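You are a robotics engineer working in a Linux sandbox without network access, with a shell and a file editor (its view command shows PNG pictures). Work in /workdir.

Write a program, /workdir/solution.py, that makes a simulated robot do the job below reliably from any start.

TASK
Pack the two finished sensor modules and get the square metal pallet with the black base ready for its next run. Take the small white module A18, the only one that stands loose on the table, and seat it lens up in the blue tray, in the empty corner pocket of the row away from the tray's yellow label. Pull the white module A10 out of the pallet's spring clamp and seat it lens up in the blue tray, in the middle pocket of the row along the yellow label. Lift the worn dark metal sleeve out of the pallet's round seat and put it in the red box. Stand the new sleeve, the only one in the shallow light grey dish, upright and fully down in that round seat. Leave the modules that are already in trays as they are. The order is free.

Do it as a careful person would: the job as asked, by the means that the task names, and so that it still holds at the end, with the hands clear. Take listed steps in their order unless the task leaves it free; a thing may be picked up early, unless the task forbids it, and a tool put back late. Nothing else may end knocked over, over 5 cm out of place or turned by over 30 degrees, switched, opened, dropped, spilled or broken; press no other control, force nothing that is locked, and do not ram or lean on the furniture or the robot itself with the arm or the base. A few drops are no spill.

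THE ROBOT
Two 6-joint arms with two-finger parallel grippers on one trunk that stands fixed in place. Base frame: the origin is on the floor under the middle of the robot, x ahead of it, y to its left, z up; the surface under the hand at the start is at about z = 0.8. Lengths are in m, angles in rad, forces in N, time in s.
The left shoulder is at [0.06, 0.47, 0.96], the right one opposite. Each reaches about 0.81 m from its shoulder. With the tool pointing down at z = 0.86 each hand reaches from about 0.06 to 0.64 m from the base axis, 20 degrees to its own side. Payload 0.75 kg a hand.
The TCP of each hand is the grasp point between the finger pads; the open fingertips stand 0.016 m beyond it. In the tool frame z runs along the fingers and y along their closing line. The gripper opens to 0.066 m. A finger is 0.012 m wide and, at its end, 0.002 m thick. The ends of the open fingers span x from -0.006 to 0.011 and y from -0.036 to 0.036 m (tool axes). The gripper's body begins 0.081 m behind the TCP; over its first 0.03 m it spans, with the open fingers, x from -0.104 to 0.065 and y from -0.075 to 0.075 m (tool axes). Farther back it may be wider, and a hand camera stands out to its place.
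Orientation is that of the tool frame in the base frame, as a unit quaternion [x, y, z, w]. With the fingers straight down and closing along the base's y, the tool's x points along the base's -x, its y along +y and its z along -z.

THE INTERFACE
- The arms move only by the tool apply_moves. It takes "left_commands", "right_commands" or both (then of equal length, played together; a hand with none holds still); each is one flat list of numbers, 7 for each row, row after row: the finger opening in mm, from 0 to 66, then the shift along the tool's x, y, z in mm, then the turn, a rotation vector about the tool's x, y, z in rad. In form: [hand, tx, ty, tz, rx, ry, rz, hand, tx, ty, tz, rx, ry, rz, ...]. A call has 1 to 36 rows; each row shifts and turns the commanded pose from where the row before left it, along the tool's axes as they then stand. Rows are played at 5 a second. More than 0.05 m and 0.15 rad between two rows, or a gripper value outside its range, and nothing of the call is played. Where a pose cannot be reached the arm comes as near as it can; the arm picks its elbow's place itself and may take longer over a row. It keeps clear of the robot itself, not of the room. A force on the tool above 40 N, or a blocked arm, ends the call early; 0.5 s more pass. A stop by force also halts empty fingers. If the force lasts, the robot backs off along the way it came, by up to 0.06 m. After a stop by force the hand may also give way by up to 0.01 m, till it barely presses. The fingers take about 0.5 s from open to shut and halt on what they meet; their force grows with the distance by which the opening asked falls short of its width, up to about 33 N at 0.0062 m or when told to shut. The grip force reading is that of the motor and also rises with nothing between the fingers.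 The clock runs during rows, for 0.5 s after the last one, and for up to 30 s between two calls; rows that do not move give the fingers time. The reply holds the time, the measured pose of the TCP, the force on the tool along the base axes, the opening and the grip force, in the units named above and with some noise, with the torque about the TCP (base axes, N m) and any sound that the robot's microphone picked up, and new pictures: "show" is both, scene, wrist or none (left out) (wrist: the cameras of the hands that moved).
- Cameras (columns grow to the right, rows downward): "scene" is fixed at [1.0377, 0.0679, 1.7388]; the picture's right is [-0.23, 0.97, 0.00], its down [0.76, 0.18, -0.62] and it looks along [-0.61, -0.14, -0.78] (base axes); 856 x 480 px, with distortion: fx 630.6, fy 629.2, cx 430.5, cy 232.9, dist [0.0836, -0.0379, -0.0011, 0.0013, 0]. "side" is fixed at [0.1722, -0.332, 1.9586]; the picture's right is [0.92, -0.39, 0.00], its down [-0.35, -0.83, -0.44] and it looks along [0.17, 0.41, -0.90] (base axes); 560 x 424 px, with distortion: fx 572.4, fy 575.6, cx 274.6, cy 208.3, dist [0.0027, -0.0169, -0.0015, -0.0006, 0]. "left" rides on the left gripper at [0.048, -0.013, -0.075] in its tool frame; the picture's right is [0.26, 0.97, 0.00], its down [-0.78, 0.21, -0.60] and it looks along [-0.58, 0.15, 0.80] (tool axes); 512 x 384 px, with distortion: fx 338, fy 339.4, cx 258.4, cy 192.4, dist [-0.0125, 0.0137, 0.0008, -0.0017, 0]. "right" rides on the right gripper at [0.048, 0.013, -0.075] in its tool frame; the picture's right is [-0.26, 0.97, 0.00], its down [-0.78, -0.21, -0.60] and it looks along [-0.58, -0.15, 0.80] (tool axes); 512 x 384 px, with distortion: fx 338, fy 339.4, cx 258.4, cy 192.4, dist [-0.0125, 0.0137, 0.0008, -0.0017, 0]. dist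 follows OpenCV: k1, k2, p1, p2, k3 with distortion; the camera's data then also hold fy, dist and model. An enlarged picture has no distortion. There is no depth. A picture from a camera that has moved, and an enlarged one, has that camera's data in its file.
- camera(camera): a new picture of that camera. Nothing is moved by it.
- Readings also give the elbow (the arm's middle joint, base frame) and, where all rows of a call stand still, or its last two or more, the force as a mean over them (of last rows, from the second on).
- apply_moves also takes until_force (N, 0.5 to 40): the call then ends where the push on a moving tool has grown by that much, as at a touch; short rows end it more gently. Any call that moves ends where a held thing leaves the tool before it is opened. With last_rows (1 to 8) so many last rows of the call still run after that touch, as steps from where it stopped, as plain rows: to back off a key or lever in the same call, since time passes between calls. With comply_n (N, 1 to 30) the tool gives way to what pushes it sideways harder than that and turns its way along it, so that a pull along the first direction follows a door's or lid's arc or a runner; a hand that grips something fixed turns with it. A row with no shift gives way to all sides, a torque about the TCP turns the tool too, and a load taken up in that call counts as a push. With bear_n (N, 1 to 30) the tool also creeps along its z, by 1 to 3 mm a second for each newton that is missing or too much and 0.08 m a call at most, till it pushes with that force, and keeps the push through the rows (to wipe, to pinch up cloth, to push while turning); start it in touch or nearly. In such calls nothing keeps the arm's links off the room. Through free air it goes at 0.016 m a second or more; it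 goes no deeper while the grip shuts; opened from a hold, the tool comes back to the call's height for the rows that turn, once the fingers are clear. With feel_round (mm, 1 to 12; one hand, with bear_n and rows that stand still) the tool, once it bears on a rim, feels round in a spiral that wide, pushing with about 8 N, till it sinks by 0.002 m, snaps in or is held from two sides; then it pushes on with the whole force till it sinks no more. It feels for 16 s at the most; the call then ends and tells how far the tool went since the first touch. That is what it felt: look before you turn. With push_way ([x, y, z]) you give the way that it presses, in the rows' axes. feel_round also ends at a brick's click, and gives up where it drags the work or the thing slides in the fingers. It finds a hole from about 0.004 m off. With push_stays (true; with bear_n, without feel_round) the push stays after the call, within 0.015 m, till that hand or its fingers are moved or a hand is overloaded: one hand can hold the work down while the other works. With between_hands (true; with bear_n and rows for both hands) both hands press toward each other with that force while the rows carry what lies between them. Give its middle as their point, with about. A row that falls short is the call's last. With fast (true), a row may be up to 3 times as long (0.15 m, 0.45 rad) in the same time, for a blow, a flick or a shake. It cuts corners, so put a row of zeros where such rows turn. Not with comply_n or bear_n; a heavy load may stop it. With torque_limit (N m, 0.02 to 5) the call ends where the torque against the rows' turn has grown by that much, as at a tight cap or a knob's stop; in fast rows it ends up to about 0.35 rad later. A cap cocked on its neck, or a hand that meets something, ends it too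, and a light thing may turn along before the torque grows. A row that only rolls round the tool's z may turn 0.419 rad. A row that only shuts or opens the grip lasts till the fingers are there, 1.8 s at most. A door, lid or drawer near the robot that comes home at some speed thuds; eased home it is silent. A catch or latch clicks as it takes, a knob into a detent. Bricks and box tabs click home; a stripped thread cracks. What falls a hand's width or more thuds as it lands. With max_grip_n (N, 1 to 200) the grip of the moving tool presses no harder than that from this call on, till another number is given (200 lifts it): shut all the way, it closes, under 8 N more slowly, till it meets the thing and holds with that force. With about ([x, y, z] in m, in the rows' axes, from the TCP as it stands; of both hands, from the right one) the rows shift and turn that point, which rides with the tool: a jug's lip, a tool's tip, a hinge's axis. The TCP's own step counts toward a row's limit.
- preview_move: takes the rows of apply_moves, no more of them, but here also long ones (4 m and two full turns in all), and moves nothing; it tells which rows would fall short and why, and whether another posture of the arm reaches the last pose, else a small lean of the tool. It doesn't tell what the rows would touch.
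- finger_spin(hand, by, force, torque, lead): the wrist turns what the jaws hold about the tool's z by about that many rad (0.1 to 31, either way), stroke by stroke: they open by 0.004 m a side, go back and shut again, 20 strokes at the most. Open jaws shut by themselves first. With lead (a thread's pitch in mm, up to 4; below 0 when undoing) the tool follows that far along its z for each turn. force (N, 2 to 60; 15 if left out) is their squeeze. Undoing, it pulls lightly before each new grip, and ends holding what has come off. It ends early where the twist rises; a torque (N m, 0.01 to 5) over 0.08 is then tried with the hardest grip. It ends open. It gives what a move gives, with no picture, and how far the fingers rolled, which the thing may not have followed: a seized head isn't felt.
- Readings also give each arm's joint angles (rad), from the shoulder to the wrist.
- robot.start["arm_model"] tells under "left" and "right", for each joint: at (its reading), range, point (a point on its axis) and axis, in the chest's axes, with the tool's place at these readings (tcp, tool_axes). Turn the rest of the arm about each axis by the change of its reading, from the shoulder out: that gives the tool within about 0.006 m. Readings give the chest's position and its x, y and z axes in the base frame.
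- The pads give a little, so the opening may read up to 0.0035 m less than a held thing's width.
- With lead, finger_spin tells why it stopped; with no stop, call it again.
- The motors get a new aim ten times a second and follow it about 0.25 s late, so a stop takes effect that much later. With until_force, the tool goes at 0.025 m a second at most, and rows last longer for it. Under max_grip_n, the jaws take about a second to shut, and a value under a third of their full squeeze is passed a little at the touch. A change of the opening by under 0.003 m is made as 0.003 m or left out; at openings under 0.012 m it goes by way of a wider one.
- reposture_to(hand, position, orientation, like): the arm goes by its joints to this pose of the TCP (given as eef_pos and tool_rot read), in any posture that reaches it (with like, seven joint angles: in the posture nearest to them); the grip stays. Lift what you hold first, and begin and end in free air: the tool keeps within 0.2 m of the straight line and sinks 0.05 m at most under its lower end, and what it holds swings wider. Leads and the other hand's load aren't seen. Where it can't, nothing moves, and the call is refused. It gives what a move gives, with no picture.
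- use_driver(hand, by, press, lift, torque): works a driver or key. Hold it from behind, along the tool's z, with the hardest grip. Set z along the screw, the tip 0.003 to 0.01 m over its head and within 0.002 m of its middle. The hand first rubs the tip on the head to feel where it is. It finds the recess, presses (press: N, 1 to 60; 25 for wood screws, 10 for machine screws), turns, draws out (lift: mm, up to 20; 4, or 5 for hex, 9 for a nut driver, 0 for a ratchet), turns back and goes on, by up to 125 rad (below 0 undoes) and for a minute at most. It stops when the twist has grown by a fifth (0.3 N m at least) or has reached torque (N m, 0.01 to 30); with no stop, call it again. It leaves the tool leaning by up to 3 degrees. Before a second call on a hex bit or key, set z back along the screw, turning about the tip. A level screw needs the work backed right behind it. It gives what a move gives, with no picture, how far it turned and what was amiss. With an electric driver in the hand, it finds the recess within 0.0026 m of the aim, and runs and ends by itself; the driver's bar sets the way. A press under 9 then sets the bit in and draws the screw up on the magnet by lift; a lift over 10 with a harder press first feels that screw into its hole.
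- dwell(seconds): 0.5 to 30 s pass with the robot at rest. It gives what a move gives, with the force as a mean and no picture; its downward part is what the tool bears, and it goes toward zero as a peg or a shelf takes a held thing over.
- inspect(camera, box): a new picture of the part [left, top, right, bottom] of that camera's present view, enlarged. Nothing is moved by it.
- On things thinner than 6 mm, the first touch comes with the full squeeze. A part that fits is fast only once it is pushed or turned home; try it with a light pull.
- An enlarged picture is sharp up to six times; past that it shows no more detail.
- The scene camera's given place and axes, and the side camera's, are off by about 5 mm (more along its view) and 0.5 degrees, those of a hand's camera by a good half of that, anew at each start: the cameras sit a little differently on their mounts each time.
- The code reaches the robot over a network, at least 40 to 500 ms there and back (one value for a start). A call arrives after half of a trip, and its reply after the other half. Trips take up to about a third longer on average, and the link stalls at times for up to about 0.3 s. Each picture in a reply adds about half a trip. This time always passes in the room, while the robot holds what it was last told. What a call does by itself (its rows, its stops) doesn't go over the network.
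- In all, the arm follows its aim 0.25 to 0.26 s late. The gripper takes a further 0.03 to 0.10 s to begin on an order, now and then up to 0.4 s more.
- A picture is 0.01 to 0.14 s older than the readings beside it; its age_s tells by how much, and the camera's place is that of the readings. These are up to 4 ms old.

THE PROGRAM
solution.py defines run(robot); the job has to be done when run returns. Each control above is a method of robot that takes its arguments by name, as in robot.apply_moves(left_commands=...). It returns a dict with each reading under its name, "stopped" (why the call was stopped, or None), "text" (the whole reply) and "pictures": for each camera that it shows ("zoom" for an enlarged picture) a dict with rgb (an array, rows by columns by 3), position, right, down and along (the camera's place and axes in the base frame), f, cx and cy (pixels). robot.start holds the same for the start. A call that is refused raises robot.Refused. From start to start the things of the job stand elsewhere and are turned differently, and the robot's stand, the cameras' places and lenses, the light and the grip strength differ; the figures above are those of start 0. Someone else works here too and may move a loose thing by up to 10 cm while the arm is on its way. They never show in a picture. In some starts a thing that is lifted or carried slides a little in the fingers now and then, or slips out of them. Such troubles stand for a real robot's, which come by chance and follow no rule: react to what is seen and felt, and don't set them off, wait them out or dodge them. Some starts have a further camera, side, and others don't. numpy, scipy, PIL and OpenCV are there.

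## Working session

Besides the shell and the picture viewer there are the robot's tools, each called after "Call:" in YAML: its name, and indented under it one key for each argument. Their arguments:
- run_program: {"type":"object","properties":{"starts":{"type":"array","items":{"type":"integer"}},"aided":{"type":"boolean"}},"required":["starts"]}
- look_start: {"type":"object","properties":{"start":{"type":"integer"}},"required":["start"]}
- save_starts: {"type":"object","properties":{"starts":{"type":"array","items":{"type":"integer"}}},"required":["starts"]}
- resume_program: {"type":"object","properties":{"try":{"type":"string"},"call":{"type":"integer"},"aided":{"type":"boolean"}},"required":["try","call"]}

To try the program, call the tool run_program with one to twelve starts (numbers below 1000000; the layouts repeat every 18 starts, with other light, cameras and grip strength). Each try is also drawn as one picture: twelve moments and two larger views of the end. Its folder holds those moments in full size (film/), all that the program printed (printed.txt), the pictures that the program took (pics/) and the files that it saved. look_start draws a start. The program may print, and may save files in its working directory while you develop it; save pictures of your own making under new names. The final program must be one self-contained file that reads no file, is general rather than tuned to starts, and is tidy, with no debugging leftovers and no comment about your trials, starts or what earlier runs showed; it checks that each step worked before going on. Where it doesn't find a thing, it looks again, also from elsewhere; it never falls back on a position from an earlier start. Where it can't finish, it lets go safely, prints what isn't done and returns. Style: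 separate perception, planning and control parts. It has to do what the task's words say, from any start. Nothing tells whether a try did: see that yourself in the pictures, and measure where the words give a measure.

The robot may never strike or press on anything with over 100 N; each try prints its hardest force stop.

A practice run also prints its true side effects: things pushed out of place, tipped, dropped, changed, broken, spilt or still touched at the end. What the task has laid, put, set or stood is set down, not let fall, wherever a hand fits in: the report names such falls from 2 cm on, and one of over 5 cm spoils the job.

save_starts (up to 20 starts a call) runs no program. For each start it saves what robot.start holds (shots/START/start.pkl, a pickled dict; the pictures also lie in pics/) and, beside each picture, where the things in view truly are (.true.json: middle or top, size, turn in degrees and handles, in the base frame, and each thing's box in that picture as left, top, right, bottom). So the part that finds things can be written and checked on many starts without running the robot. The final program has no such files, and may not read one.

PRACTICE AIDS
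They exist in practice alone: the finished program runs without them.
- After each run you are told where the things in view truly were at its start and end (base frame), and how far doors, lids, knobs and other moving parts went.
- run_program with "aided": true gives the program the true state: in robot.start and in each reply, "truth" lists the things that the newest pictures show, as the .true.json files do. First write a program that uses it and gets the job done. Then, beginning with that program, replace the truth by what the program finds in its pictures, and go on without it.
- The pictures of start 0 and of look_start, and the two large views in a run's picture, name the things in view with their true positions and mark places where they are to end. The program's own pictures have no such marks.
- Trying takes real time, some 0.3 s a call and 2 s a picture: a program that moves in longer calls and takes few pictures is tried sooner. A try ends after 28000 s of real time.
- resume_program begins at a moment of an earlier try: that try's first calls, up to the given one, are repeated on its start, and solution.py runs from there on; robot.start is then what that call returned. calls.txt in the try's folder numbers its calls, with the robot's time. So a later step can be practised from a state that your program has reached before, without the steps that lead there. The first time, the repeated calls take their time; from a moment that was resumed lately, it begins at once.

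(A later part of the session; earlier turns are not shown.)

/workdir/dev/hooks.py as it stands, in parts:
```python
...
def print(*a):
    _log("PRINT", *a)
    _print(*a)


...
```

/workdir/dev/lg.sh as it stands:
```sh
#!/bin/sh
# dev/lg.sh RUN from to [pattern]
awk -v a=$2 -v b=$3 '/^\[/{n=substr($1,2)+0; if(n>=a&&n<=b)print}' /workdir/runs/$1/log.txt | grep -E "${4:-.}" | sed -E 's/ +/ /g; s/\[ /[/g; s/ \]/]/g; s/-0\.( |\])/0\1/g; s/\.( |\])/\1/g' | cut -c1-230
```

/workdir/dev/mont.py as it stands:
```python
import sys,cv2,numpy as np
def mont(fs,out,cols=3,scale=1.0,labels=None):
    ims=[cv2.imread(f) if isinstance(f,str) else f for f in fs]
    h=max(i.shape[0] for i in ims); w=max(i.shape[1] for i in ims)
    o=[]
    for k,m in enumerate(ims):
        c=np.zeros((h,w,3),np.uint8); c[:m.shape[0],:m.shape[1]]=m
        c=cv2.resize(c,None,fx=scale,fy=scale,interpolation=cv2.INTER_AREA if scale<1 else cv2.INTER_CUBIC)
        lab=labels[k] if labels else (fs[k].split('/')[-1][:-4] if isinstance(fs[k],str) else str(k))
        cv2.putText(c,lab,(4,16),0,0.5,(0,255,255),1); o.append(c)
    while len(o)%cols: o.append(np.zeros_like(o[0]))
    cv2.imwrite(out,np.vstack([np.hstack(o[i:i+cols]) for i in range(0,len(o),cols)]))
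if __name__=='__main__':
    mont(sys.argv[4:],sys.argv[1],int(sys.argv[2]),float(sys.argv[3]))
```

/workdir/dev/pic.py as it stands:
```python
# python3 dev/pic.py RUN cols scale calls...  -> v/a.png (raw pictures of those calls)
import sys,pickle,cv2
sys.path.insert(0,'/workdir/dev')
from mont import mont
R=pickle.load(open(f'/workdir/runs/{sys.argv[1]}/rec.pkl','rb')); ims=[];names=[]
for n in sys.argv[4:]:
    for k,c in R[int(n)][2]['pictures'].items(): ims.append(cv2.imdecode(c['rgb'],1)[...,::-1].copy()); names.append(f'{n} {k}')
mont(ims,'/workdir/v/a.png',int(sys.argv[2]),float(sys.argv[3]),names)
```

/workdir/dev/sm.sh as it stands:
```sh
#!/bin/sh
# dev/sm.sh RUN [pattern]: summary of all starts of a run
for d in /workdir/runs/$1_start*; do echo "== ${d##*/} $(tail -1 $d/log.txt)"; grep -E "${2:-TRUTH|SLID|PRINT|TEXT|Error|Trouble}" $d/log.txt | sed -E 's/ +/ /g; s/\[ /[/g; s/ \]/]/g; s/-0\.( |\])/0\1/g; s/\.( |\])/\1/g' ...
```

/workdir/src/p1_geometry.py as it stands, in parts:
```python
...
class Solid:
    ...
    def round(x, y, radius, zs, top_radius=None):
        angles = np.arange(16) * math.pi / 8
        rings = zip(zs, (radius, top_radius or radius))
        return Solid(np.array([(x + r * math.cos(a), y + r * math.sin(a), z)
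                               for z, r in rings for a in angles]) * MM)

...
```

```bash
cd /workdir && dev/sm.sh 022 "TRUTH|SLID|PRINT|TEXT|PUT A|SURVEY" 125; dev/lg.sh 022_start79 33 48 "TEXT|open|search|TRUTH|held|A10|PLAN" | cut -c1-130 | head -30; dev/lg.sh 022_start80 50 66 "bend|held|LETGO|obs" | cut -c1-130 | head -32
```

```text
== 022_start44 [117] cpu 90
[13] SURVEY {'pallet': (306, 139, -1), 'tray': (314, -61, -1), 'box': (414, 365, 170), 'dish': (501, 191, 93), 'post': (539, 
[48] PUT A10 [1.1 0.3 0.1 0.1 -0.1 0.3] true [0 1 14] tilt 0 play [0.1 -17.8 -5.2 -0.8 -3.2 -0.4 1.6 17.7 4.5 1.8 1.7 1.3 -51
[60] held A18 still -0.36 slid 0.48 [-0.1 0.1 -2.9 -1.8 -0.2 -0.1] SLID true [84 51 44] tilt 3
[68] PUT A18 [-0.8 2 0 0 0 0.6] true [87 47 9] tilt 0 play [0.4 -19.4 -7.7 -1.2 -4.5 -0.6 1.9 19.6 8.6 1.8 1.9 1 -47.1 23] er
[81] held A18 still -0.18 slid 0.42 [-0.5 -0.4 -8.2 -1.9 0.5 0.4] SLID true [1 -4 42] tilt 5
[88] PUT A18 [0.3 0.1 0 0.2 -0.3 0.8] true [0 0 14] tilt 0 play [0.4 -13.7 -4.1 0.6 -1.9 -0.1 1.8 20.3 3.2 1.4 2.6 2 -49.5 20
[100] held new still 0.43 slid 0.53 [-0.2 0.2 1.3 -1 -2 0] SLID true [176 43 4] tilt 1
== 022_start79 [136] cpu 86
[14] SURVEY {'pallet': (479, 132, 0), 'tray': (489, -67, 0), 'box': (375, 407, 142), 'dish': (674, 186, 94), 'post': (590, -1
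[38] held A10 still -0.04 slid 0.58 [0.1 0 -3.6 0.4 -0.9 -0.1] SLID true [-128 93 44] tilt 1
[46] PUT A10 [2 1.4 0 0 0 -0.2] true [-127 89 9] tilt 0 play [-0.1 -20.7 -5.4 -1.1 -1.7 -1.9 2 20.3 5.4 1.8 2.6 2 -49.2 21.5]
[50] TRUTH A10 moved [341 19 814] [354 -76 814] tilt 0 yaw -120.0
[50] PRINT A10 is not where it was
[77] PUT A10 [0.2 0.5 0.1 0.2 -0.3 0] true [0 0 14] tilt 0 play [-0.5 -12.4 -4.1 -0.2 -3.5 0.1 1.4 17.3 5.8 0.8 4.5 0.5 -54.1
[94] PUT A18 [1 2.2 0 0 0 0.6] true [-183 -64 9] tilt 0 play [-1.6 -13 -6.8 -0.3 -2 0.2 2.5 17.3 5.8 1.2 3.6 0.5 -54 38.6] er
[111] PUT A18 [1 -0.4 0.1 -0.1 -0.2 0.3] true [1 1 14] tilt 0 play [-1.6 -12.9 -5.4 -0.5 -2.8 0.6 1.5 16.4 6.3 1.6 2.9 0.8 -5
== 022_start80 [98] cpu 64
[13] SURVEY {'pallet': (306, 141, -1), 'tray': (313, -59, -1), 'box': (413, 366, 170), 'dish': (500, 193, 93), 'post': (538, 
[43] PUT A10 [0.7 -1.1 0 0 -0.2 0.3] true [1 0 14] tilt 0 play [0.1 -18.4 -5.7 0.3 -2.7 0.3 2.3 17.1 6.7 2.1 1.9 1.9 -43.8 28
[57] held A18 still 0.22 slid 0.47 [0 -0.5 -2 -3.4 -0.1 0.3] SLID true [85 75 10] tilt 4
[59] PUT A18 [0.1 1.6 0 0 0 0.3] true [86 75 9] tilt 0 play [-0.1 -22.4 -5.3 -0.2 -3.2 -0.1 2.3 18.9 9.1 1.9 1.3 1.7 -39 29.8
[70] held A18 still 0.42 slid 0.62 [-0.1 0 -2.8 0.3 0.3 -0.2] SLID true [-3 5 45] tilt 0
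[76] PUT A18 [-0.2 -0.4 0.1 0.1 -0.9 -0.1] true [-1 0 14] tilt 0 play [0.1 -10.9 -4.8 0.4 -2.9 -0.2 1.8 18.3 5 1.2 2.2 1.9 -6
[85] held new still 0.49 slid 0.60 [-0.2 0.2 1.1 -0.6 -1.6 0] SLID true [175 43 5] tilt 0
== 022_start81 [117] cpu 79
[14] SURVEY {'pallet': (354, 134, -1), 'tray': (360, -66, -1), 'box': (416, 355, 84), 'dish': (548, 183, 93), 'post': (491, -
[35] held A10 still 0.03 slid 0.48 [0 0.1 -4.4 1.4 -0.5 -0.1] SLID true [-13 196 95] tilt 3
[46] PUT A10 [-0.3 0.7 0 0.3 -0.2 0.2] true [-1 0 14] tilt 0 play [-0.4 -16.8 -5.6 -0.5 -2.5 -0.2 1.8 17.5 3.9 1.4 0.7 2 -45.
[62] PUT A18 [0.3 0.2 -0.1 0.3 -0.4 -0.1] true [18 225 56] tilt 0 play [-0.3 -13.4 -10.1 -2 -1.4 -0.2 2.2 18.5 4.8 1.3 0.8 1.
[91] PUT A18 [-0.3 0.9 0.2 0.3 -0.2 -0.7] true [0 1 14] tilt 0 play [-0.1 -14.9 -7.9 0.8 -2.9 0.3 1.5 18.9 4.9 1.7 3.4 2.3 -5
[33] move l t=113 rows 11 open 46.7 F [4.2 -4.3 2.3]
[33] obs le A10 sc 0.49 n 198 sh 1.00 sd 0.6 chi 0 inn [0.1 0.1 -0.1 -0.1 -0.1 0] 
[34] move l t=116 rows 10 open 46.7 F [2.1 -1.2 1.5]
[34] obs le A10 sc 0.47 n 244 sh 1.00 sd 0.6 chi 0 inn [0 0.1 0 0 -0.1 -0.1] 
[35] move l t=118 rows 8 open 46.7 F [7 -6.9 2.3]
[35] obs le A10 sc 0.46 n 246 sh 1.00 sd 0.6 chi 1 inn [-0.1 0.2 0 0.2 -0.1 0] 
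[36] move l t=120 rows 2 open 32.7 F [-5.8 4.2 -0.7]
[36] obs le A10 sc 0.47 n 245 sh 1.00 sd 1.3 chi 0 inn [0.3 -0.1 0.2 0 0.1 -0.4] 
[36] HOLD A10 n 195 mid [3.2 0 12.2] axis [0.1 -0.1 -57.3]
[37] move l t=124 rows 12 open 32.7 F [17.2 -15 0.3]
[37] held A10 still 0.58 slid 0.58 [0 -0.1 -0.1 -0.4 0 0.1] true [-14 196 99] tilt 1
[37] PLAN A10 left w 33 tilt 0 r 0.0 to None [335 25 800] yaw -120
[38] move l t=128 rows 16 open 32.7 F [3.6 -5.9 1.1]
[38] held A10 still -0.04 slid 0.58 [0.1 0 -3.6 0.4 -0.9 -0.1] SLID true [-128 93 44] tilt 1
[39] move l t=131 rows 9 open 32.7 F [-7.1 10.2 -2.2]
[39] held A10 still 0.58 slid 0.58 [0.1 0.1 0 0.4 -0.2 -0.1] true [-126 92 22] tilt 0
[40] move l t=134 rows 9 open 32.7 F [5.6 -8.1 2.4]
[41] move l t=136 rows 8 open 32.7 F [-7.3 11.9 -2.1]
[42] move l t=139 rows 8 open 32.7 F [-3.1 6.3 0.4]
[43] move l t=141 rows 9 open 32.7 F [3.5 -4.8 4.6]
[44] move l t=143 rows 7 open 32.7 F [1.3 -1.6 -0.5]
[44] held A10 still 0.59 slid 0.60 [0 -0.1 0.1 -0.8 -0.2 -0.2] true [-126 89 9] tilt 0
[45] move l t=145 rows 2 open 41.8 F [0.4 -1.7 -1.9]
[45] LETGO A10 settled 0.59 askew 0.59 [-0.1 0 -0.4 -0.8 0.3 0] [0 -0.1 -0.4 -0.9 0.2 -0.1] true [-127 89 9] tilt 0
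[46] move l t=148 rows 11 open 41.8 F [12.1 -20.2 -1.4]
[46] obs le A10 sc 0.53 n 196 sh 1.00 sd 3.1 chi 0 inn [0.1 -0.7 0.2 0.1 0 -0.1] 
[46] PUT A10 [2 1.4 0 0 0 -0.2] true [-127 89 9] tilt 0 play [-0.1 -20.7 -5.4 -1.1 -1.7 -1.9 2 20.3 5.4 1.8 2.6 2 -49.2 21.5] err 
[46] PLAN A10 right w 22 tilt -10 r 0.0 to tray [463.2 -67.9 804.2] yaw -91
[47] move l t=156 rows 31 open 41.8 F [4.7 -3.1 3.4]
[48] move r t=157 rows 2 open 35.0 F [-2.1 1.4 -4.2]
[50] obs le A18 sc 0.40 n 222 sh 0.96 sd 1.3 chi 1 inn [0.1 0.2 0.2 0.1 0 -0.2] 
[51] bend 0.62 dq [0 -53 -16 15 68 -18] miss [-0.3 -9.1 10.5 1.1 -6.8 -2.4] mm [0.2 -0.3 -2.8]
[51] held A18 still 0.56 slid 0.56 [0 0.2 0 0.1 0 0] true [230 104 41] tilt 0
[52] bend 1.10 dq [-327 -263 486 792 -57 -1223] miss [-2.3 -4.7 2.7 -7.3 2.3 7] mm [2 0.3 -1.3]
[52] held A18 still 0.45 slid 0.45 [-0.1 0.3 -0.1 0.2 0 0.1] true [85 78 46] tilt 1
[53] bend 1.11 dq [-2 39 13 45 -40 -55] miss [-1.2 -3.1 2 8.1 -3.4 -11.3] mm [0 0.8 -1.9]
[53] held A18 still 0.46 slid 0.46 [0 0.1 -0.1 0.1 0 0] true [83 78 20] tilt 1
[54] bend 1.11 dq [-1 12 4 26 -16 -32] miss [0.8 -3 2.1 4 -3.4 -4.1] mm [-0.6 0.1 -1.5]
[55] bend 1.11 dq [1 4 3 13 -9 -15] miss [0.9 1.6 1.9 -0.9 -2.6 0.4] mm [0.1 -0.5 1.6]
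[56] bend 1.11 dq [1 9 2 8 -9 -10] miss [-1.4 8.2 1.4 1.3 2.9 -8.2] mm [1.3 -1.4 5.7]
[57] bend 1.11 dq [0 0 0 0 0 0] miss [-0.6 0.2 0.4 -1.9 0.4 5] mm [0.5 0 0.4]
[57] held A18 still 0.22 slid 0.47 [0 -0.5 -2 -3.4 -0.1 0.3] SLID true [85 75 10] tilt 4
[58] LETGO A18 settled 0.55 askew 0.56 [0.2 0.4 -1.6 2.9 0.6 -0.4] [0 1 -1.8 3 1 0.4] true [86 75 9] tilt 0
[59] bend 1.26 dq [-34 -152 147 13 24 -36] miss [1 -2.8 4.9 1.2 -2.3 1.1] mm [0.1 -1 0]
[59] obs le A18 sc 0.57 n 250 sh 1.00 sd 6.5 chi 0 inn [-0.8 -0.7 -1 0 0.3 0.6] 
[61] bend 1.68 dq [641 -1092 426 -721 1149 1611] miss [-0.1 13.1 2.8 -1.8 3.1 0.3] mm [-0.6 0.7 3.7]
[63] bend 1.40 dq [562 741 -281 20 -496 378] miss [2.5 -14.6 8.7 4.2 -9.6 5] mm [1.8 -0.7 -3.8]
[63] obs ri dish sc 0.51 n 118 sh 0.89 sd 11.2 chi 13 inn [-13.3 0.2 -6 -0.4 1.1 -0.7] 
[63] obs ri tray sc 0.44 n 423 sh 0.69 sd 4.5 chi 35 inn [-11.7 3.6 8.8 0.2 0.6 -0.1] 
[64] bend 0.80 dq [-162 418 -592 20 102 -136] miss [-0.9 -11.3 10.3 0.7 -7.8 1.6] mm [-0.1 0.5 -3.2]
[64] obs ri dish sc 0.68 n 63 sh 0.48 sd 8.1 chi 3 inn [5.9 4 4.7 -0.1 -0.2 0.3] 
[64] obs ri A18 sc 0.55 n 178 sh 1.00 sd 3.2 chi 20 inn [7.3 7.9 -0.6 0.1 0.2 1.2] 
[65] bend 0.84 dq [-5 24 54 4 -96 -30] miss [-2.3 -5.8 0.2 3.8 -1.8 0.8] mm [-1 -0.2 -3.3]
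[65] obs ri A18 sc 0.50 n 190 sh 1.00 sd 1.4 chi 1 inn [0.2 0.6 -0.7 0 0 0.2] 
[66] bend 0.87 dq [-3 40 26 5 -75 -6] miss [-0.6 -2 3.4 0.3 -1.4 -0.6] mm [0.1 0.5 -0.1]
[66] obs ri A18 sc 0.53 n 230 sh 1.00 sd 1.2 chi 2 inn [0 0.9 -0.4 -0.1 0.1 0.1] 
```

```bash
cd /workdir && dev/lg.sh 022_start44 69 84 "PLAN|HOLD|open|held" | cut -c1-130 | tail -14; for r in 016_start46:73 017_start56:65; do d=${r%:*}; n=${r#*:}; dev/lg.sh $d $((n-3)) $n "PLAN|HOLD|open|held" | cut -c1-130 | tail -6; done; python3 dev/pic.py 022_start44 3 0.8 79 81 84
```

```text
[78] move r t=262 rows 11 open 35.0 F [-3.2 -3.7 1.2]
[79] move r t=263 rows 2 open 20.7 F [-12.5 -12.6 0]
[79] HOLD A18 n 195 mid [2.4 -0.2 11.5] axis [0 -0.1 -57.3]
[80] move r t=267 rows 12 open 20.7 F [0.6 0.5 -4.1]
[80] held A18 still 0.66 slid 0.66 [0 0 0 -0.1 0.1 0.1] true [88 46 39] tilt 0
[80] PLAN A18 right w 21 tilt -0 r 0.0 to tray [341.4 -116.3 805.1] yaw -91
[81] move r t=272 rows 21 open 15.0 F [10.4 12.2 -1.9]
[81] held A18 still -0.18 slid 0.42 [-0.5 -0.4 -8.2 -1.9 0.5 0.4] SLID true [1 -4 42] tilt 5
[82] move r t=275 rows 8 open 15.0 F [0.6 -0.5 1.1]
[82] held A18 still 0.44 slid 0.46 [0 -0.5 -0.1 -1.3 -0.4 0.4] true [-1 0 31] tilt 3
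[83] move r t=278 rows 8 open 15.0 F [-1 -0.9 1.1]
[83] held A18 still 0.41 slid 0.44 [0 -0.5 0 -1.5 -0.2 0.4] true [-1 -1 22] tilt 3
[84] move r t=281 rows 7 open 15.0 F [-4.6 -3.6 -0.4]
[84] held A18 still 0.40 slid 0.43 [0 -0.5 -0.1 -1.4 -0.1 0.4] true [0 0 22] tilt 3
[72] move l t=278 rows 12 open 20.8 F [25.9 -19.9 -1.3]
[72] held A18 still 0.64 slid 0.64 [0 0 0 0 0.1 0] true [122 196 39] tilt 0
[72] PLAN A18 left w 21 tilt -20 r 0.0 to None [275 -95 800] yaw 120
[73] move l t=286 rows 25 open 14.9 F [0.3 1.2 -0.3]
[73] held A18 still -0.13 slid 0.54 [0.3 0.1 -8.3 0.9 -1.5 0.2] SLID true [-163 27 38] tilt 3
[73] held A18 still 0.55 slid 0.55 [-0.1 0.1 -0.2 0.3 -0.4 -0.1] true [-163 27 38] tilt 3
[63] HOLD A18 n 143 mid [3.7 -0.2 12.6] axis [24.3 0 -51.9]
[64] move r t=213 rows 12 open 20.7 F [2.8 2.6 -5.2]
[64] held A18 still 0.70 slid 0.69 [0.1 -0.1 -0.1 -0.1 -0.1 0] true [147 91 35] tilt 1
[64] PLAN A18 right w 21 tilt 25 r 0.0 to tray [366.7 -121.9 805] yaw 90
[65] move r t=221 rows 28 open 20.7 F [14.2 19.9 -1.1]
[65] held A18 still 0.15 slid 0.65 [-0.1 0.1 -5.8 0 -2.2 0.2] SLID true [0 -2 42] tilt 2
```

View /workdir/v/a.png

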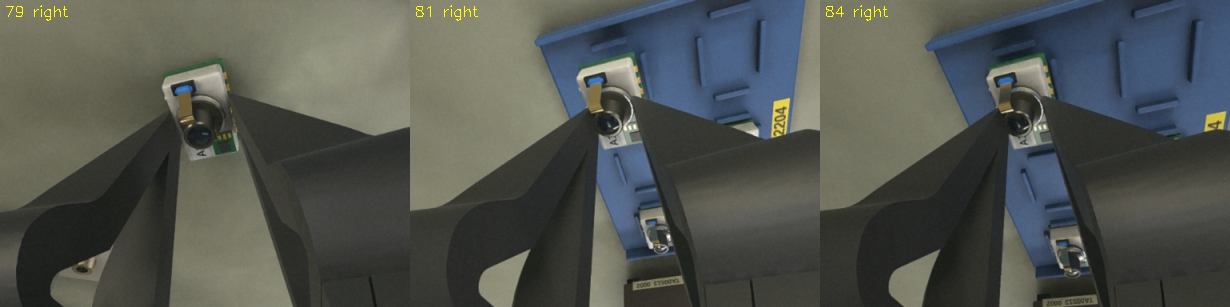

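```bash
cd /workdir && cat > dev/depth.py <<'E'
import sys,re,glob,numpy as np
H={}
for pat in sys.argv[1:]:
  for f in glob.glob(f'/workdir/runs/{pat}_*/log.txt'):
    for m in re.finditer(r'HOLD (A\d+) n \d+ mid \[(.*?)\] axis \[(.*?)\]',open(f).read()):
        mid=np.array(m[2].split(),float); ax=np.array(m[3].split(),float)/57.3
        h=min(10+(np.array([x,0,15.5])-mid)@ax for x in (-2.4,7.5))
        if h<12: H.setdefault(m[1],[]).append(h)
for k,v in H.items(): print(k,len(v),np.round(np.percentile(v,[0,10,50,90,100]),1))
E
python3 dev/depth.py 016 017 021 022; grep -h "STEER" runs/021_*/log.txt | awk '{print $3}' | sort -n | uniq -c
```

```text
A10 51 [4.1 4.8 5.9 6.7 8.6]
A18 57 [3.9 4.7 5.4 6.4 7.5]
    210 1
     61 2
     35 3
     17 4
     22 5
     11 6
     14 7
```

```bash
cd /workdir && ls && wc -l src/*.py && cat src/p6_planning.py
```

```text
build.sh
dev
pics
runs
shots
solution.py
src
start0
tab.py
v
   137 src/p1_geometry.py
   104 src/p2_shape.py
   224 src/p3a_models.py
    66 src/p3b_kinematics.py
   394 src/p4_perception.py
   322 src/p5_world.py
   452 src/p6_planning.py
   284 src/p7_control.py
   364 src/p8_job.py
  2347 total


# ======================================================================== planning

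class Trouble(Exception):
    """A step did not come out as it should."""


class Impasse(Trouble):
    """Trying again would not help."""


class Lost(Trouble):
    """A thing is not where it was."""

    def __init__(self, name):
        super().__init__(f"{name} is not where it was")
        self.name = name


class Place:
    """Where a thing is to stand: a pose on a host, or on the table, with a rim of some height round it."""

    def __init__(self, host, stance, rim=0.0, leeway=5 * MM):
        self.host, self.stance, self.rim, self.leeway = host, stance, rim, leeway

    def pose(self, world):
        return world[self.host] @ self.stance if self.host else self.stance

    def holds(self, world, name):
        """Whether a thing stands here, upright and fully down."""
        T = inverse(self.pose(world)) @ world[name]
        return np.linalg.norm(T[:2, 3]) < self.leeway + 1.5 * MM and abs(T[2, 3]) < 2 * MM and lean(T) < 4 * DEG

    def turned(self, angle):
        return Place(self.host, self.stance @ standing(0, 0, angle, 0), self.rim, self.leeway)


class Tub(Place):
    """A place where a thing may lie in any way."""

    def __init__(self, host):
        super().__init__(host, pose(FLOORS[host] * EZ), leeway=12 * MM)

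    def holds(self, world, name):
        return world.hosts[name] == self.host


class Aim:
    """Where to aim within a rim, given the offsets at which a thing did not go in."""

    def __init__(self, leeway, sight):
        line = np.linspace(-4 * MM, 4 * MM, 21)
        self.leeway, self.errors = leeway, np.array(list(itertools.product(line, line)))
        along = self.errors @ unit(sight[:2])
        self.odds = np.exp(-0.5 * (((self.errors ** 2).sum(axis=1) - 0.7 * along ** 2) / (0.7 * MM) ** 2))

    def _fits(self, offsets):
        excess = np.linalg.norm(offsets[..., None, :] + self.errors, axis=-1) - self.leeway
        return 1 / (1 + np.exp(excess / (0.2 * MM)))

    def best(self):
        return np.append(self.errors[(self._fits(self.errors) @ self.odds).argmax()], 0)

    def failed(self, offset):
        self.odds *= 1.02 - self._fits(offset[:2])


class Grasp:
    """An arm, the pose of its tool in a thing's frame, and the thing's width between the fingers.

    Its `roughness` is a cost, for fingers that do not lie flat on the sides of a module's body.
    """

    def __init__(self, side, T, width, roughness=0.0):
        self.side, self.pose, self.width, self.roughness = side, T, width, roughness

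    def turned(self, angle):
        return Grasp(self.side, standing(0, 0, angle, 0) @ self.pose, self.width, self.roughness)


def grasps_from(ways, overreach=0):
    """Grasps by either arm at every tilt, for ways given as turn, lowest point (mm), width (mm) and roughness.

    A tilted pad reaches past that point by the overreach, so that a thin round part cannot squirt out.
    """
    grasps = []
    for side, (turn, lowest, width, roughness), tilt in itertools.product(SIDES, ways, np.arange(-60, 61, 5) * DEG):
        R = rot(turn * EZ) @ rot(tilt * EY) @ POINTING_DOWN
        tip = (lowest + overreach * R[:, 2] * (1, 1, 0) + 5 * abs(math.sin(tilt)) * EZ) * MM
        grasps.append(Grasp(side, pose(tip - R @ TIP, R), width * MM, roughness))
    return grasps


def module_grasps():
    """A module is taken by its body, whose sides the fingers may meet askew, or by its lens tube."""
    body, tube = [], []
    for flip in (0, math.pi):
        for turn, width, most in ((flip, 22, 36), (flip + math.pi / 2, 34, 12)):
            body += [(turn + askew, (0, 0, 5.7), width / math.cos(askew) + 10 * abs(askew), abs(askew) / (8 * DEG))
                     for askew in np.arange(-most, most + 1, 12) * DEG]
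        tube += [(FLEX + flip + askew * DEG, (LENS, 0, 19), 9.6, 4 + abs(askew) / 12) for askew in (-12, 0, 12)]
    return grasps_from(body) + grasps_from(tube, overreach=5)


MODULE_GRASPS, SLEEVE_GRASPS = module_grasps(), grasps_from([(0, (0, 0, 10), 14.6, 0)])
# A pinch on the lens tube from any side may catch the flex cable, and so is not fit to carry a module high.
PINCHES = [pinch for overreach, roughness in ((5, 1), (1, 5)) for pinch in grasps_from(
    [(FLEX + turn, (LENS, 0, 19.5), 14.6, roughness + 3 * math.sin(turn) ** 2) for turn in np.arange(0, 360, 10) * DEG],
    overreach)]


def backed(T, distance):
    return T @ pose(-distance * EZ)


def surface_points(solids, spacing):
    points = []
    for solid in solids:
        for corners in solid.corners[ConvexHull(solid.corners).simplices]:
            n = math.ceil(1.5 * np.linalg.norm(corners - np.roll(corners, 1, axis=0), axis=1).max() / spacing)
            points.append(np.array([(i, j, n - i - j) for i in range(n + 1) for j in range(n + 1 - i)]) @ corners / n)
    points = np.vstack(points)
    spaced = points[np.unique(np.round(points / spacing), axis=0, return_index=True)[1]]
    return np.vstack([spaced] + [solid.corners for solid in solids])


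FINGER_POINTS = np.vstack([surface_points(finger_solids(0)[:1], 4 * MM), surface_points(finger_solids(0)[1:2], 9 * MM)])
PALM_POINTS = {side: surface_points(palm_solids(side), 14 * MM) for side in SIDES}


class Room:
    """Tells how freely one arm stands among the things."""

    def __init__(self, world, side, opening, solids, but=None, caution=1.0, stroke=0.0):
        self.world, self.side, self.solids = world, side, [PLATFORM] + solids
        self.bounds = np.array([(solid.corners.min(axis=0), solid.corners.max(axis=0)) for solid in self.solids])
        tip = FINGER_POINTS[FINGER_POINTS[:, 2] > TIP[2] - 5 * MM]
        finger = np.vstack([FINGER_POINTS, tip - stroke / 4 * EY]) + opening / 2 * EY
        self.points = np.vstack([finger, finger * (1, -1, 1), PALM_POINTS[side]])
        hand = world.hands[side]
        if hand.held and hand.held != but:
            self.points = np.vstack([self.points, apply(hand.hold, world.kinds[hand.held].corners)])
        self.depths = np.maximum(TIP[2] - self.points[:, 2], 0)
        self.margins = np.r_[0.4 * MM + caution * 0.05 * self.depths, np.full(8, 0.06)]
        self.at_tips = np.r_[self.depths < 12 * MM, np.zeros(8, bool)]

    def slack(self, q):
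        """Spare room at the fingertips and at the rest of the arm, and the room above unknown things."""
        _, fore, tool = self.world.frames(self.side, q)
        points = np.vstack([apply(tool, self.points), apply(fore, np.linspace(0, FOREARM, 8)[:, None] * EZ)])
        heights = points[:, 2] - TABLE
        distances = heights.copy()
        near = ((self.bounds[:, 0] < points.max(axis=0) + 0.1) & (self.bounds[:, 1] > points.min(axis=0) - 0.1)).all(axis=1)
        for index in np.flatnonzero(near):
            close = points[:, 2] - self.margins < self.bounds[index, 1, 2] + 0.04
            distances[close] = np.minimum(distances[close], self.solids[index].distance(points[close]))
        distances -= self.margins
        unknown = self.world.clutter.at(self.world.clutter.heights, points)
        return (distances[self.at_tips].min(), distances[~self.at_tips].min(),
                np.where(unknown > 0, heights - unknown, 1).min())

    def hides(self, eye, point):
        return any(solid.hides(eye, point[None], 0)[0] for solid in self.solids)

    def crowding(self, q, wanted):
        """From 0, with the wanted room all round, to 1 where the arm is about to touch something."""
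        tips, rest, above = self.slack(q)
        return max(0, 1 - min(tips, rest) / wanted, min(0.7, 0.6 - above / 0.025))


def in_reach(q):
    return within_limits(q, 0.08) & (q[..., 2] > STRAIGHT_ELBOW + 0.36)


def strain(q):
    """What it costs to stand with the elbow nearly straight or the wrist far turned."""
    stretch = np.maximum(0.8 + STRAIGHT_ELBOW - q[..., 2], 0)
    twisted, rolled = np.abs(q[..., 3]), np.abs(q[..., 5])
    return ((stretch / 0.18) ** 2 + 0.5 * np.maximum(twisted - 0.5, 0)
            + 0.02 * rolled ** 2 + (np.maximum(rolled - 2.6, 0) / 0.2) ** 2)


def between(corners, step):
    """Joint angles along straight stretches between the corners, at most `step` apart."""
    return np.vstack([corners[0]] + [np.linspace(a, b, math.ceil(np.abs(b - a).max() / step + 1e-9) + 1)[1:]
                                     for a, b in zip(corners, corners[1:])])


class Planner:
    """Chooses grasps, places to put a thing down on the way, viewpoints and routes."""

    BACK, LIFT, SPREAD, DETOUR = 0.05, 0.035, 13 * MM, 6.0

    def __init__(self, world):
        self.world = world
        self.random = np.random.default_rng(0)
        self.failures, self.intent = {side: [] for side in SIDES}, None

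    def intend(self, side, T):
        self.intent = side, T

    def failed(self):
        """Notes that the work at the intended tool pose went wrong, so that others are preferred from now on."""
        if self.intent:
            self.failures[self.intent[0]].append(self.intent[1])
        self.intent = None

    def _awkwardness(self, side, T):
        """What it costs to work at tool poses of any array shape, leaving the things aside."""
        q = self.world.joints_for(side, np.stack([T, backed(T, self.BACK), shifted(T, self.LIFT * EZ)]))
        tilt = np.arccos(np.clip(-T[..., 2, 2], -1, 1))
        sight = unit(TIP - self.world.hands[side].mount[:3, 3])
        grazing = np.arccos(np.clip(-T[..., 2, :3] @ sight, -1, 1))
        cost = ((tilt / (28 * DEG)) ** 2 + (np.maximum(grazing - 45 * DEG, 0) / (25 * DEG)) ** 2 + strain(q).max(axis=0)
                + 0.02 * (q[0, ..., 5] - self.world.hands[side].joints[5]) ** 2)
        for failure in self.failures[side]:
            D = inverse(failure) @ T
            cost += 2.5 * (np.linalg.norm(D[..., :3, 3], axis=-1) < 0.03) * (np.trace(D, axis1=-2, axis2=-1) > 3.8)
        return np.where(in_reach(q).all(axis=0) & (tilt < 63 * DEG) & (np.abs(T[..., 2, 1]) < 0.48), cost, np.inf)

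    def _tightness(self, room, place, grasp):
        """What it costs to work with a grasp at a place, for the things that stand round it or hide it."""
        T = place @ grasp.pose
        poses = np.stack([T, backed(T, 0.4 * self.BACK), backed(T, self.BACK), shifted(T, self.LIFT * EZ)])
        least = np.full(3, np.inf)
        for q in self.world.joints_for(room.side, poses):
            least = np.minimum(least, room.slack(q))
            if least[1] < 0 or least[0] < -1.5 * MM:
                return np.inf
        tips, rest, above = least
        eye = apply(T, self.world.hands[room.side].mount[:3, 3])
        return (max(-tips, 0) / MM + 3 * max(1 - rest / (9 * MM), 0) ** 2 + min(max(0.005 - above, 0) / 0.005, 5)
                + 8 * room.hides(eye, apply(place, 0.01 * EZ)))

    def _rooms(self, name, caution):
        """Gives, for a grasp of a thing, the room that its arm has with the fingers open."""
        rooms = functools.cache(lambda side, width: Room(
            self.world, side, width + self.SPREAD, self.world.hulls(name), name, caution, self.SPREAD))
        return lambda grasp: rooms(grasp.side, grasp.width)

    def _easiest(self, T, grasps, rooms, most):
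        """For each arm, the easiest of the grasps that can take a thing at T."""
        found = []
        for side in SIDES:
            own = [grasp for grasp in grasps if grasp.side == side]
            costs = self._awkwardness(side, T @ np.array([grasp.pose for grasp in own])) + [g.roughness for g in own]
            easiest = (own[index] for index in np.argsort(costs)[:np.isfinite(costs).sum()])
            found += itertools.islice((grasp for grasp in easiest if self._tightness(rooms(grasp), T, grasp) < 8), most)
        return found

    def _free_spots(self, name, turns):
        """Places on the bare table, well away from the things but no nearer to its edges than they are."""
        world, clutter = self.world, self.world.clutter
        corners = {other: apply(world[other], world.kinds[other].corners) for other in world.lying_about()}
        feet = np.vstack([points[points[:, 2] < TABLE + 0.01, :2] for points in corners.values()])
        ground = ConvexHull(np.vstack([feet, feet * (0, 1) + (feet[:, 0].min() + 0.02, 0)]))
        free = cv2.erode(np.uint8(clutter.bare), np.ones((7, 7))).astype(bool)[::3, ::3]
        spots = np.c_[clutter.places[::3, ::3][free], np.full(free.sum(), TABLE + 2 * MM)]
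        spots = spots[(spots[:, :2] @ ground.equations[:, :2].T + ground.equations[:, 2]).max(axis=1) < 0]
        for other in set(corners) - {name}:
            for solid in world.kinds[other].hull:
                spots = spots[solid.moved(world[other]).distance(spots) > 0.04]
        places = [Place(None, standing(x, y)) for x, y, _ in thinned(spots, 36)] + [Place("pallet", PALLET_TOP)]
        return [place.turned(turn) for place in places for turn in turns]

    def refuge(self, side):
        """The easiest free place for what a hand holds."""
        world, hand = self.world, self.world.hands[side]
        grasp = Grasp(side, inverse(hand.hold), hand.opening)
        room = self._rooms(hand.held, 1.0)(grasp)
        places = self._free_spots(hand.held, np.arange(0, 360, 15) * DEG)
        poses = np.array([place.pose(world) for place in places])
        costs = self._awkwardness(side, poses @ grasp.pose)
        for index in np.argsort(costs)[:np.isfinite(costs).sum()]:
            if self._tightness(room, poses[index], grasp) < 8:
                return places[index]
        return Place(*world.rests[hand.held])

    def _cheapest(self, costs, known, tightness):
        """The first two legs of the cheapest way from place 0 to place 1, straight or with one stop; or None.

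        A leg is a grasp, a place and a turn. Costs that are not `known` get their tightness added as needed.
        """
        while True:
            best = costs.min(axis=2)
            there, onward = best[:, :1] + best, best + best[:, 1:2] + self.DETOUR
            onward[:, 1] = 0
            totals = there.min(axis=0) + onward.min(axis=0)
            stop = 1 + totals[1:].argmin()
            if not np.isfinite(totals[stop]):
                return None
            first, second = there[:, stop].argmin(), onward[:, stop].argmin()
            legs = [(first, 0), (first, stop)] + [(second, stop), (second, 1)] * int(stop > 1)
            legs = [(g, p, costs[g, p].argmin()) for g, p in legs]
            if all(known[leg] for leg in legs):
                return legs[:2]
            for leg in legs:
                if not known[leg]:
                    costs[leg], known[leg] = costs[leg] + tightness(*leg), True

    def carriage(self, name, goal):
        """The next grasp for a thing, and where to put it with that: at the goal, or where it can be taken anew."""
        return self._carriage(name, goal, 1.0) or self._carriage(name, goal, 0.3)

    def _carriage(self, name, goal, caution):
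        world, kind, rooms = self.world, self.world.kinds[name], self._rooms(name, caution)
        grasps = [grasp for grasp in (MODULE_GRASPS if kind is MODULE else SLEEVE_GRASPS) if not grasp.roughness]
        holder = world.holder(name)
        if holder:
            grasps.insert(0, Grasp(holder.side, inverse(holder.hold), holder.opening))
        elif kind is MODULE and (caution < 1 or not world.hosts[name]):
            grasps += self._easiest(world[name], [grasp for grasp in MODULE_GRASPS if grasp.roughness], rooms, 25)
        places = [Place(None, world[name]), goal]
        places += self._free_spots(name, np.arange(0, 360, 30) * DEG if kind.period else [0])
        if kind.period:
            turns = np.array([(0, math.pi * (place is goal)) for place in places])
        else:
            turns = np.tile(np.arange(0, 360, 15) * DEG, (len(places), 1))
        poses = np.array([[place.turned(turn).pose(world) for turn in row] for place, row in zip(places, turns)])
        costs = np.full((len(grasps),) + turns.shape, np.inf)
        for grasp, row in zip(grasps, costs):
            row[:2] = self._awkwardness(grasp.side, poses[:2] @ grasp.pose) + grasp.roughness
            if np.isfinite(row).any() or holder and grasp is grasps[0]:
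                row[2:] = self._awkwardness(grasp.side, poses[2:] @ grasp.pose)
        costs[:, 1] *= 2.5 if goal.leeway < 3 * MM else 1
        known = np.zeros(costs.shape, bool)
        if holder:
            costs[1:, 0], costs[0, 0], known[0, 0] = np.inf, 0, True
        legs = self._cheapest(costs, known, lambda g, p, t: self._tightness(rooms(grasps[g]), poses[p, t], grasps[g]))
        if legs is None:
            return None
        taken, put = turns[legs[0][1:]], turns[legs[1][1:]]
        return grasps[legs[0][0]].turned(taken), places[legs[1][1]].turned(put - taken)

    def _free_shifts(self, name):
        """Short straight ways over the table along which a module touches nothing."""
        world = self.world
        start, solids = world[name][:3, 3] + 2 * MM * EZ, world.hulls(name)
        for length, angle in itertools.product((0.025, 0.05, 0.075, 0.1), np.arange(0, 360, 20) * DEG):
            shift = rot(angle * EZ) @ EX * length
            way = start + np.linspace(0, 1, 11)[:, None] * shift
            gaps = np.min([solid.distance(way) for solid in solids], axis=0)
            if (gaps.min() > min(0.028, gaps[0] - 0.5 * MM) and gaps[-1] > 0.03
                    and world.clutter.at(world.clutter.heights, way[5:]).max() < 0.005):
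                yield shift

    def haul(self, name):
        """A pinch for a module that no grasp reaches, and the tool's pose where it has come within reach; or None."""
        return self._haul(name, 1.0) or self._haul(name, 0.3)

    def _haul(self, name, caution):
        T, rooms = self.world[name], self._rooms(name, caution)
        pinches = self._easiest(T, PINCHES, rooms, 6)
        grasps, count = pinches + [grasp for grasp in MODULE_GRASPS if not grasp.roughness], len(pinches)
        poses = np.array([T, T] + [shifted(T, shift) @ standing(0, 0, turn, 0) for shift in self._free_shifts(name)
                                   for turn in np.arange(-40, 41, 20) * DEG])
        costs = np.array([self._awkwardness(g.side, poses @ g.pose) + g.roughness for g in grasps])[..., None]
        known = np.zeros(costs.shape, bool)
        costs[:count, 1], costs[count:, 0], costs[count:, 1], known[count:, 1] = np.inf, np.inf, 0, True

        def tightness(g, p, _):
            passed = [T @ twist(difference(T, poses[p]) * share) for share in ((0.5, 1) if g < count else (1,))]
            return max(self._tightness(rooms(grasps[g]), place, grasps[g]) for place in passed)

        legs = self._cheapest(costs, known, tightness)
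        return legs and (grasps[legs[0][0]], poses[legs[1][1]] @ grasps[legs[0][0]].pose)

    def room(self, side):
        world = self.world
        return Room(world, side, world.hands[side].opening, world.hulls() + world.arm_solids(SIDES[side == "left"]))

    def roomiest(self, side, poses, costs, wanted):
        """The joints for the cheapest of these tool poses, counting in how crowded they are."""
        room, best = self.room(side), (np.inf, None)
        joints = self.world.joints_for(side, np.array(poses))
        costs = costs + strain(joints)
        for index in np.argsort(costs):
            if costs[index] < best[0] and in_reach(joints[index]):
                crowding = room.crowding(joints[index], wanted)
                if crowding < 1 and costs[index] + 5 * crowding < best[0]:
                    best = costs[index] + 5 * crowding, joints[index]
        if best[1] is None:
            raise Trouble(f"no free place for the {side} hand")
        return best[1]

    def standoff(self, side, T):
        """Joints for a pose near T that leaves room for what is not yet known and keeps the work in view."""
        shifts = np.array(list(itertools.product(*[np.arange(-3, 4) * 0.012] * 2, (0, 0.012, 0.03))))
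        costs = np.linalg.norm(shifts, axis=1) / 0.02 + np.maximum(-shifts @ T[:3, 0], 0) / 0.008
        return self.roomiest(side, [shifted(T, shift) for shift in shifts], costs, 0.022)

    def viewpoint(self, side, point, distance):
        """Joints at which the hand's camera has a free view of a point."""
        hand = self.world.hands[side]
        sight = hand.mount[:3, :3] @ unit([0, -0.2, 1])
        outward = unit((point - SHOULDER[side]) * (1, 1, 0))
        room = self.room(side)
        poses, costs = [], []
        for yaw, tilt, scale in itertools.product(np.arange(12) * 30 * DEG, np.arange(4) * 15 * DEG, (1, 1.3, 1.7)):
            R = rot(tilt * np.cross(outward, EZ)) @ rot(yaw * EZ) @ POINTING_DOWN
            eye = point - scale * distance * R @ sight
            if not room.hides(eye, point + 0.03 * EZ):
                poses.append(pose(eye - R @ hand.mount[:3, 3], R))
                travel = np.abs(self.world.joints_for(side, poses[-1]) - hand.joints).max()
                costs.append((angle_between(R @ sight, -EZ) / (35 * DEG)) ** 2 + 3 * (scale - 1) + 0.3 * travel)
        if not poses:
            raise Trouble("no free view")
        return self.roomiest(side, poses, costs, 0.04)

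    def _detours(self, side, start, end):
        def aside(share, up, inward):
            T = self.world.tool(side, start + share * (end - start))
            toward = unit((SHOULDER[side] - T[:3, 3]) * (1, 1, 0))
            return np.clip(self.world.joints_for(side, shifted(T, up * EZ + inward * toward)), LOWEST + 0.1, HIGHEST - 0.1)

        yield [start, end]
        for up, inward in itertools.product((0.015, 0.035, 0.06, 0.1, 0.16), (0, 0.04, 0.1, 0.18)):
            for shares in ((0.5,), (0,), (1,), (0, 1), (0.2, 0.8)):
                yield [start] + [aside(share, up, inward) for share in shares] + [end]

    def _scatter(self, start, end):
        for _ in range(150):
            sway = self.random.normal(size=(2, 6)) * (0.3, 0.3, 0.4, 0.15, 0.3, 0.3) * self.random.uniform(0.2, 1)
            yield [start, *np.clip(np.array([start, end]) + sway, LOWEST + 0.1, HIGHEST - 0.1), end]

    def route(self, side, end):
        """Corners, as joint angles, of a short way to the end that keeps clear of everything."""
        room, start = self.room(side), self.world.hands[side].joints
        ends = [room.crowding(q, 0.025) for q in (start, end)]

        def length(corners):
            tips = self.world.tool(side, between(corners, 0.3))[:, :3, 3]
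            return np.linalg.norm(np.diff(tips, axis=0), axis=1).sum() + 0.02 * np.abs(np.diff(corners, axis=0)).sum()

        best = (np.inf, None)
        for candidates in (self._detours(side, start, end), self._scatter(start, end)):
            for cost, corners in sorted(((length(corners), corners) for corners in candidates), key=lambda pair: pair[0]):
                if cost >= best[0]:
                    break
                path = between(corners, 0.04)
                for q in path[self.random.permutation(len(path))]:
                    crowding = room.crowding(q, 0.025)
                    allowed = max(0.85, *(at - 2 * np.abs(q - near).max() + 0.05 for at, near in zip(ends, (start, end))))
                    cost += np.inf if crowding > allowed else 0.12 * crowding ** 2
                    if cost >= best[0]:
                        break
                else:
                    best = cost, corners
            if best[1] is not None:
                return best[1]
        raise Trouble(f"no free way for the {side} arm")
```

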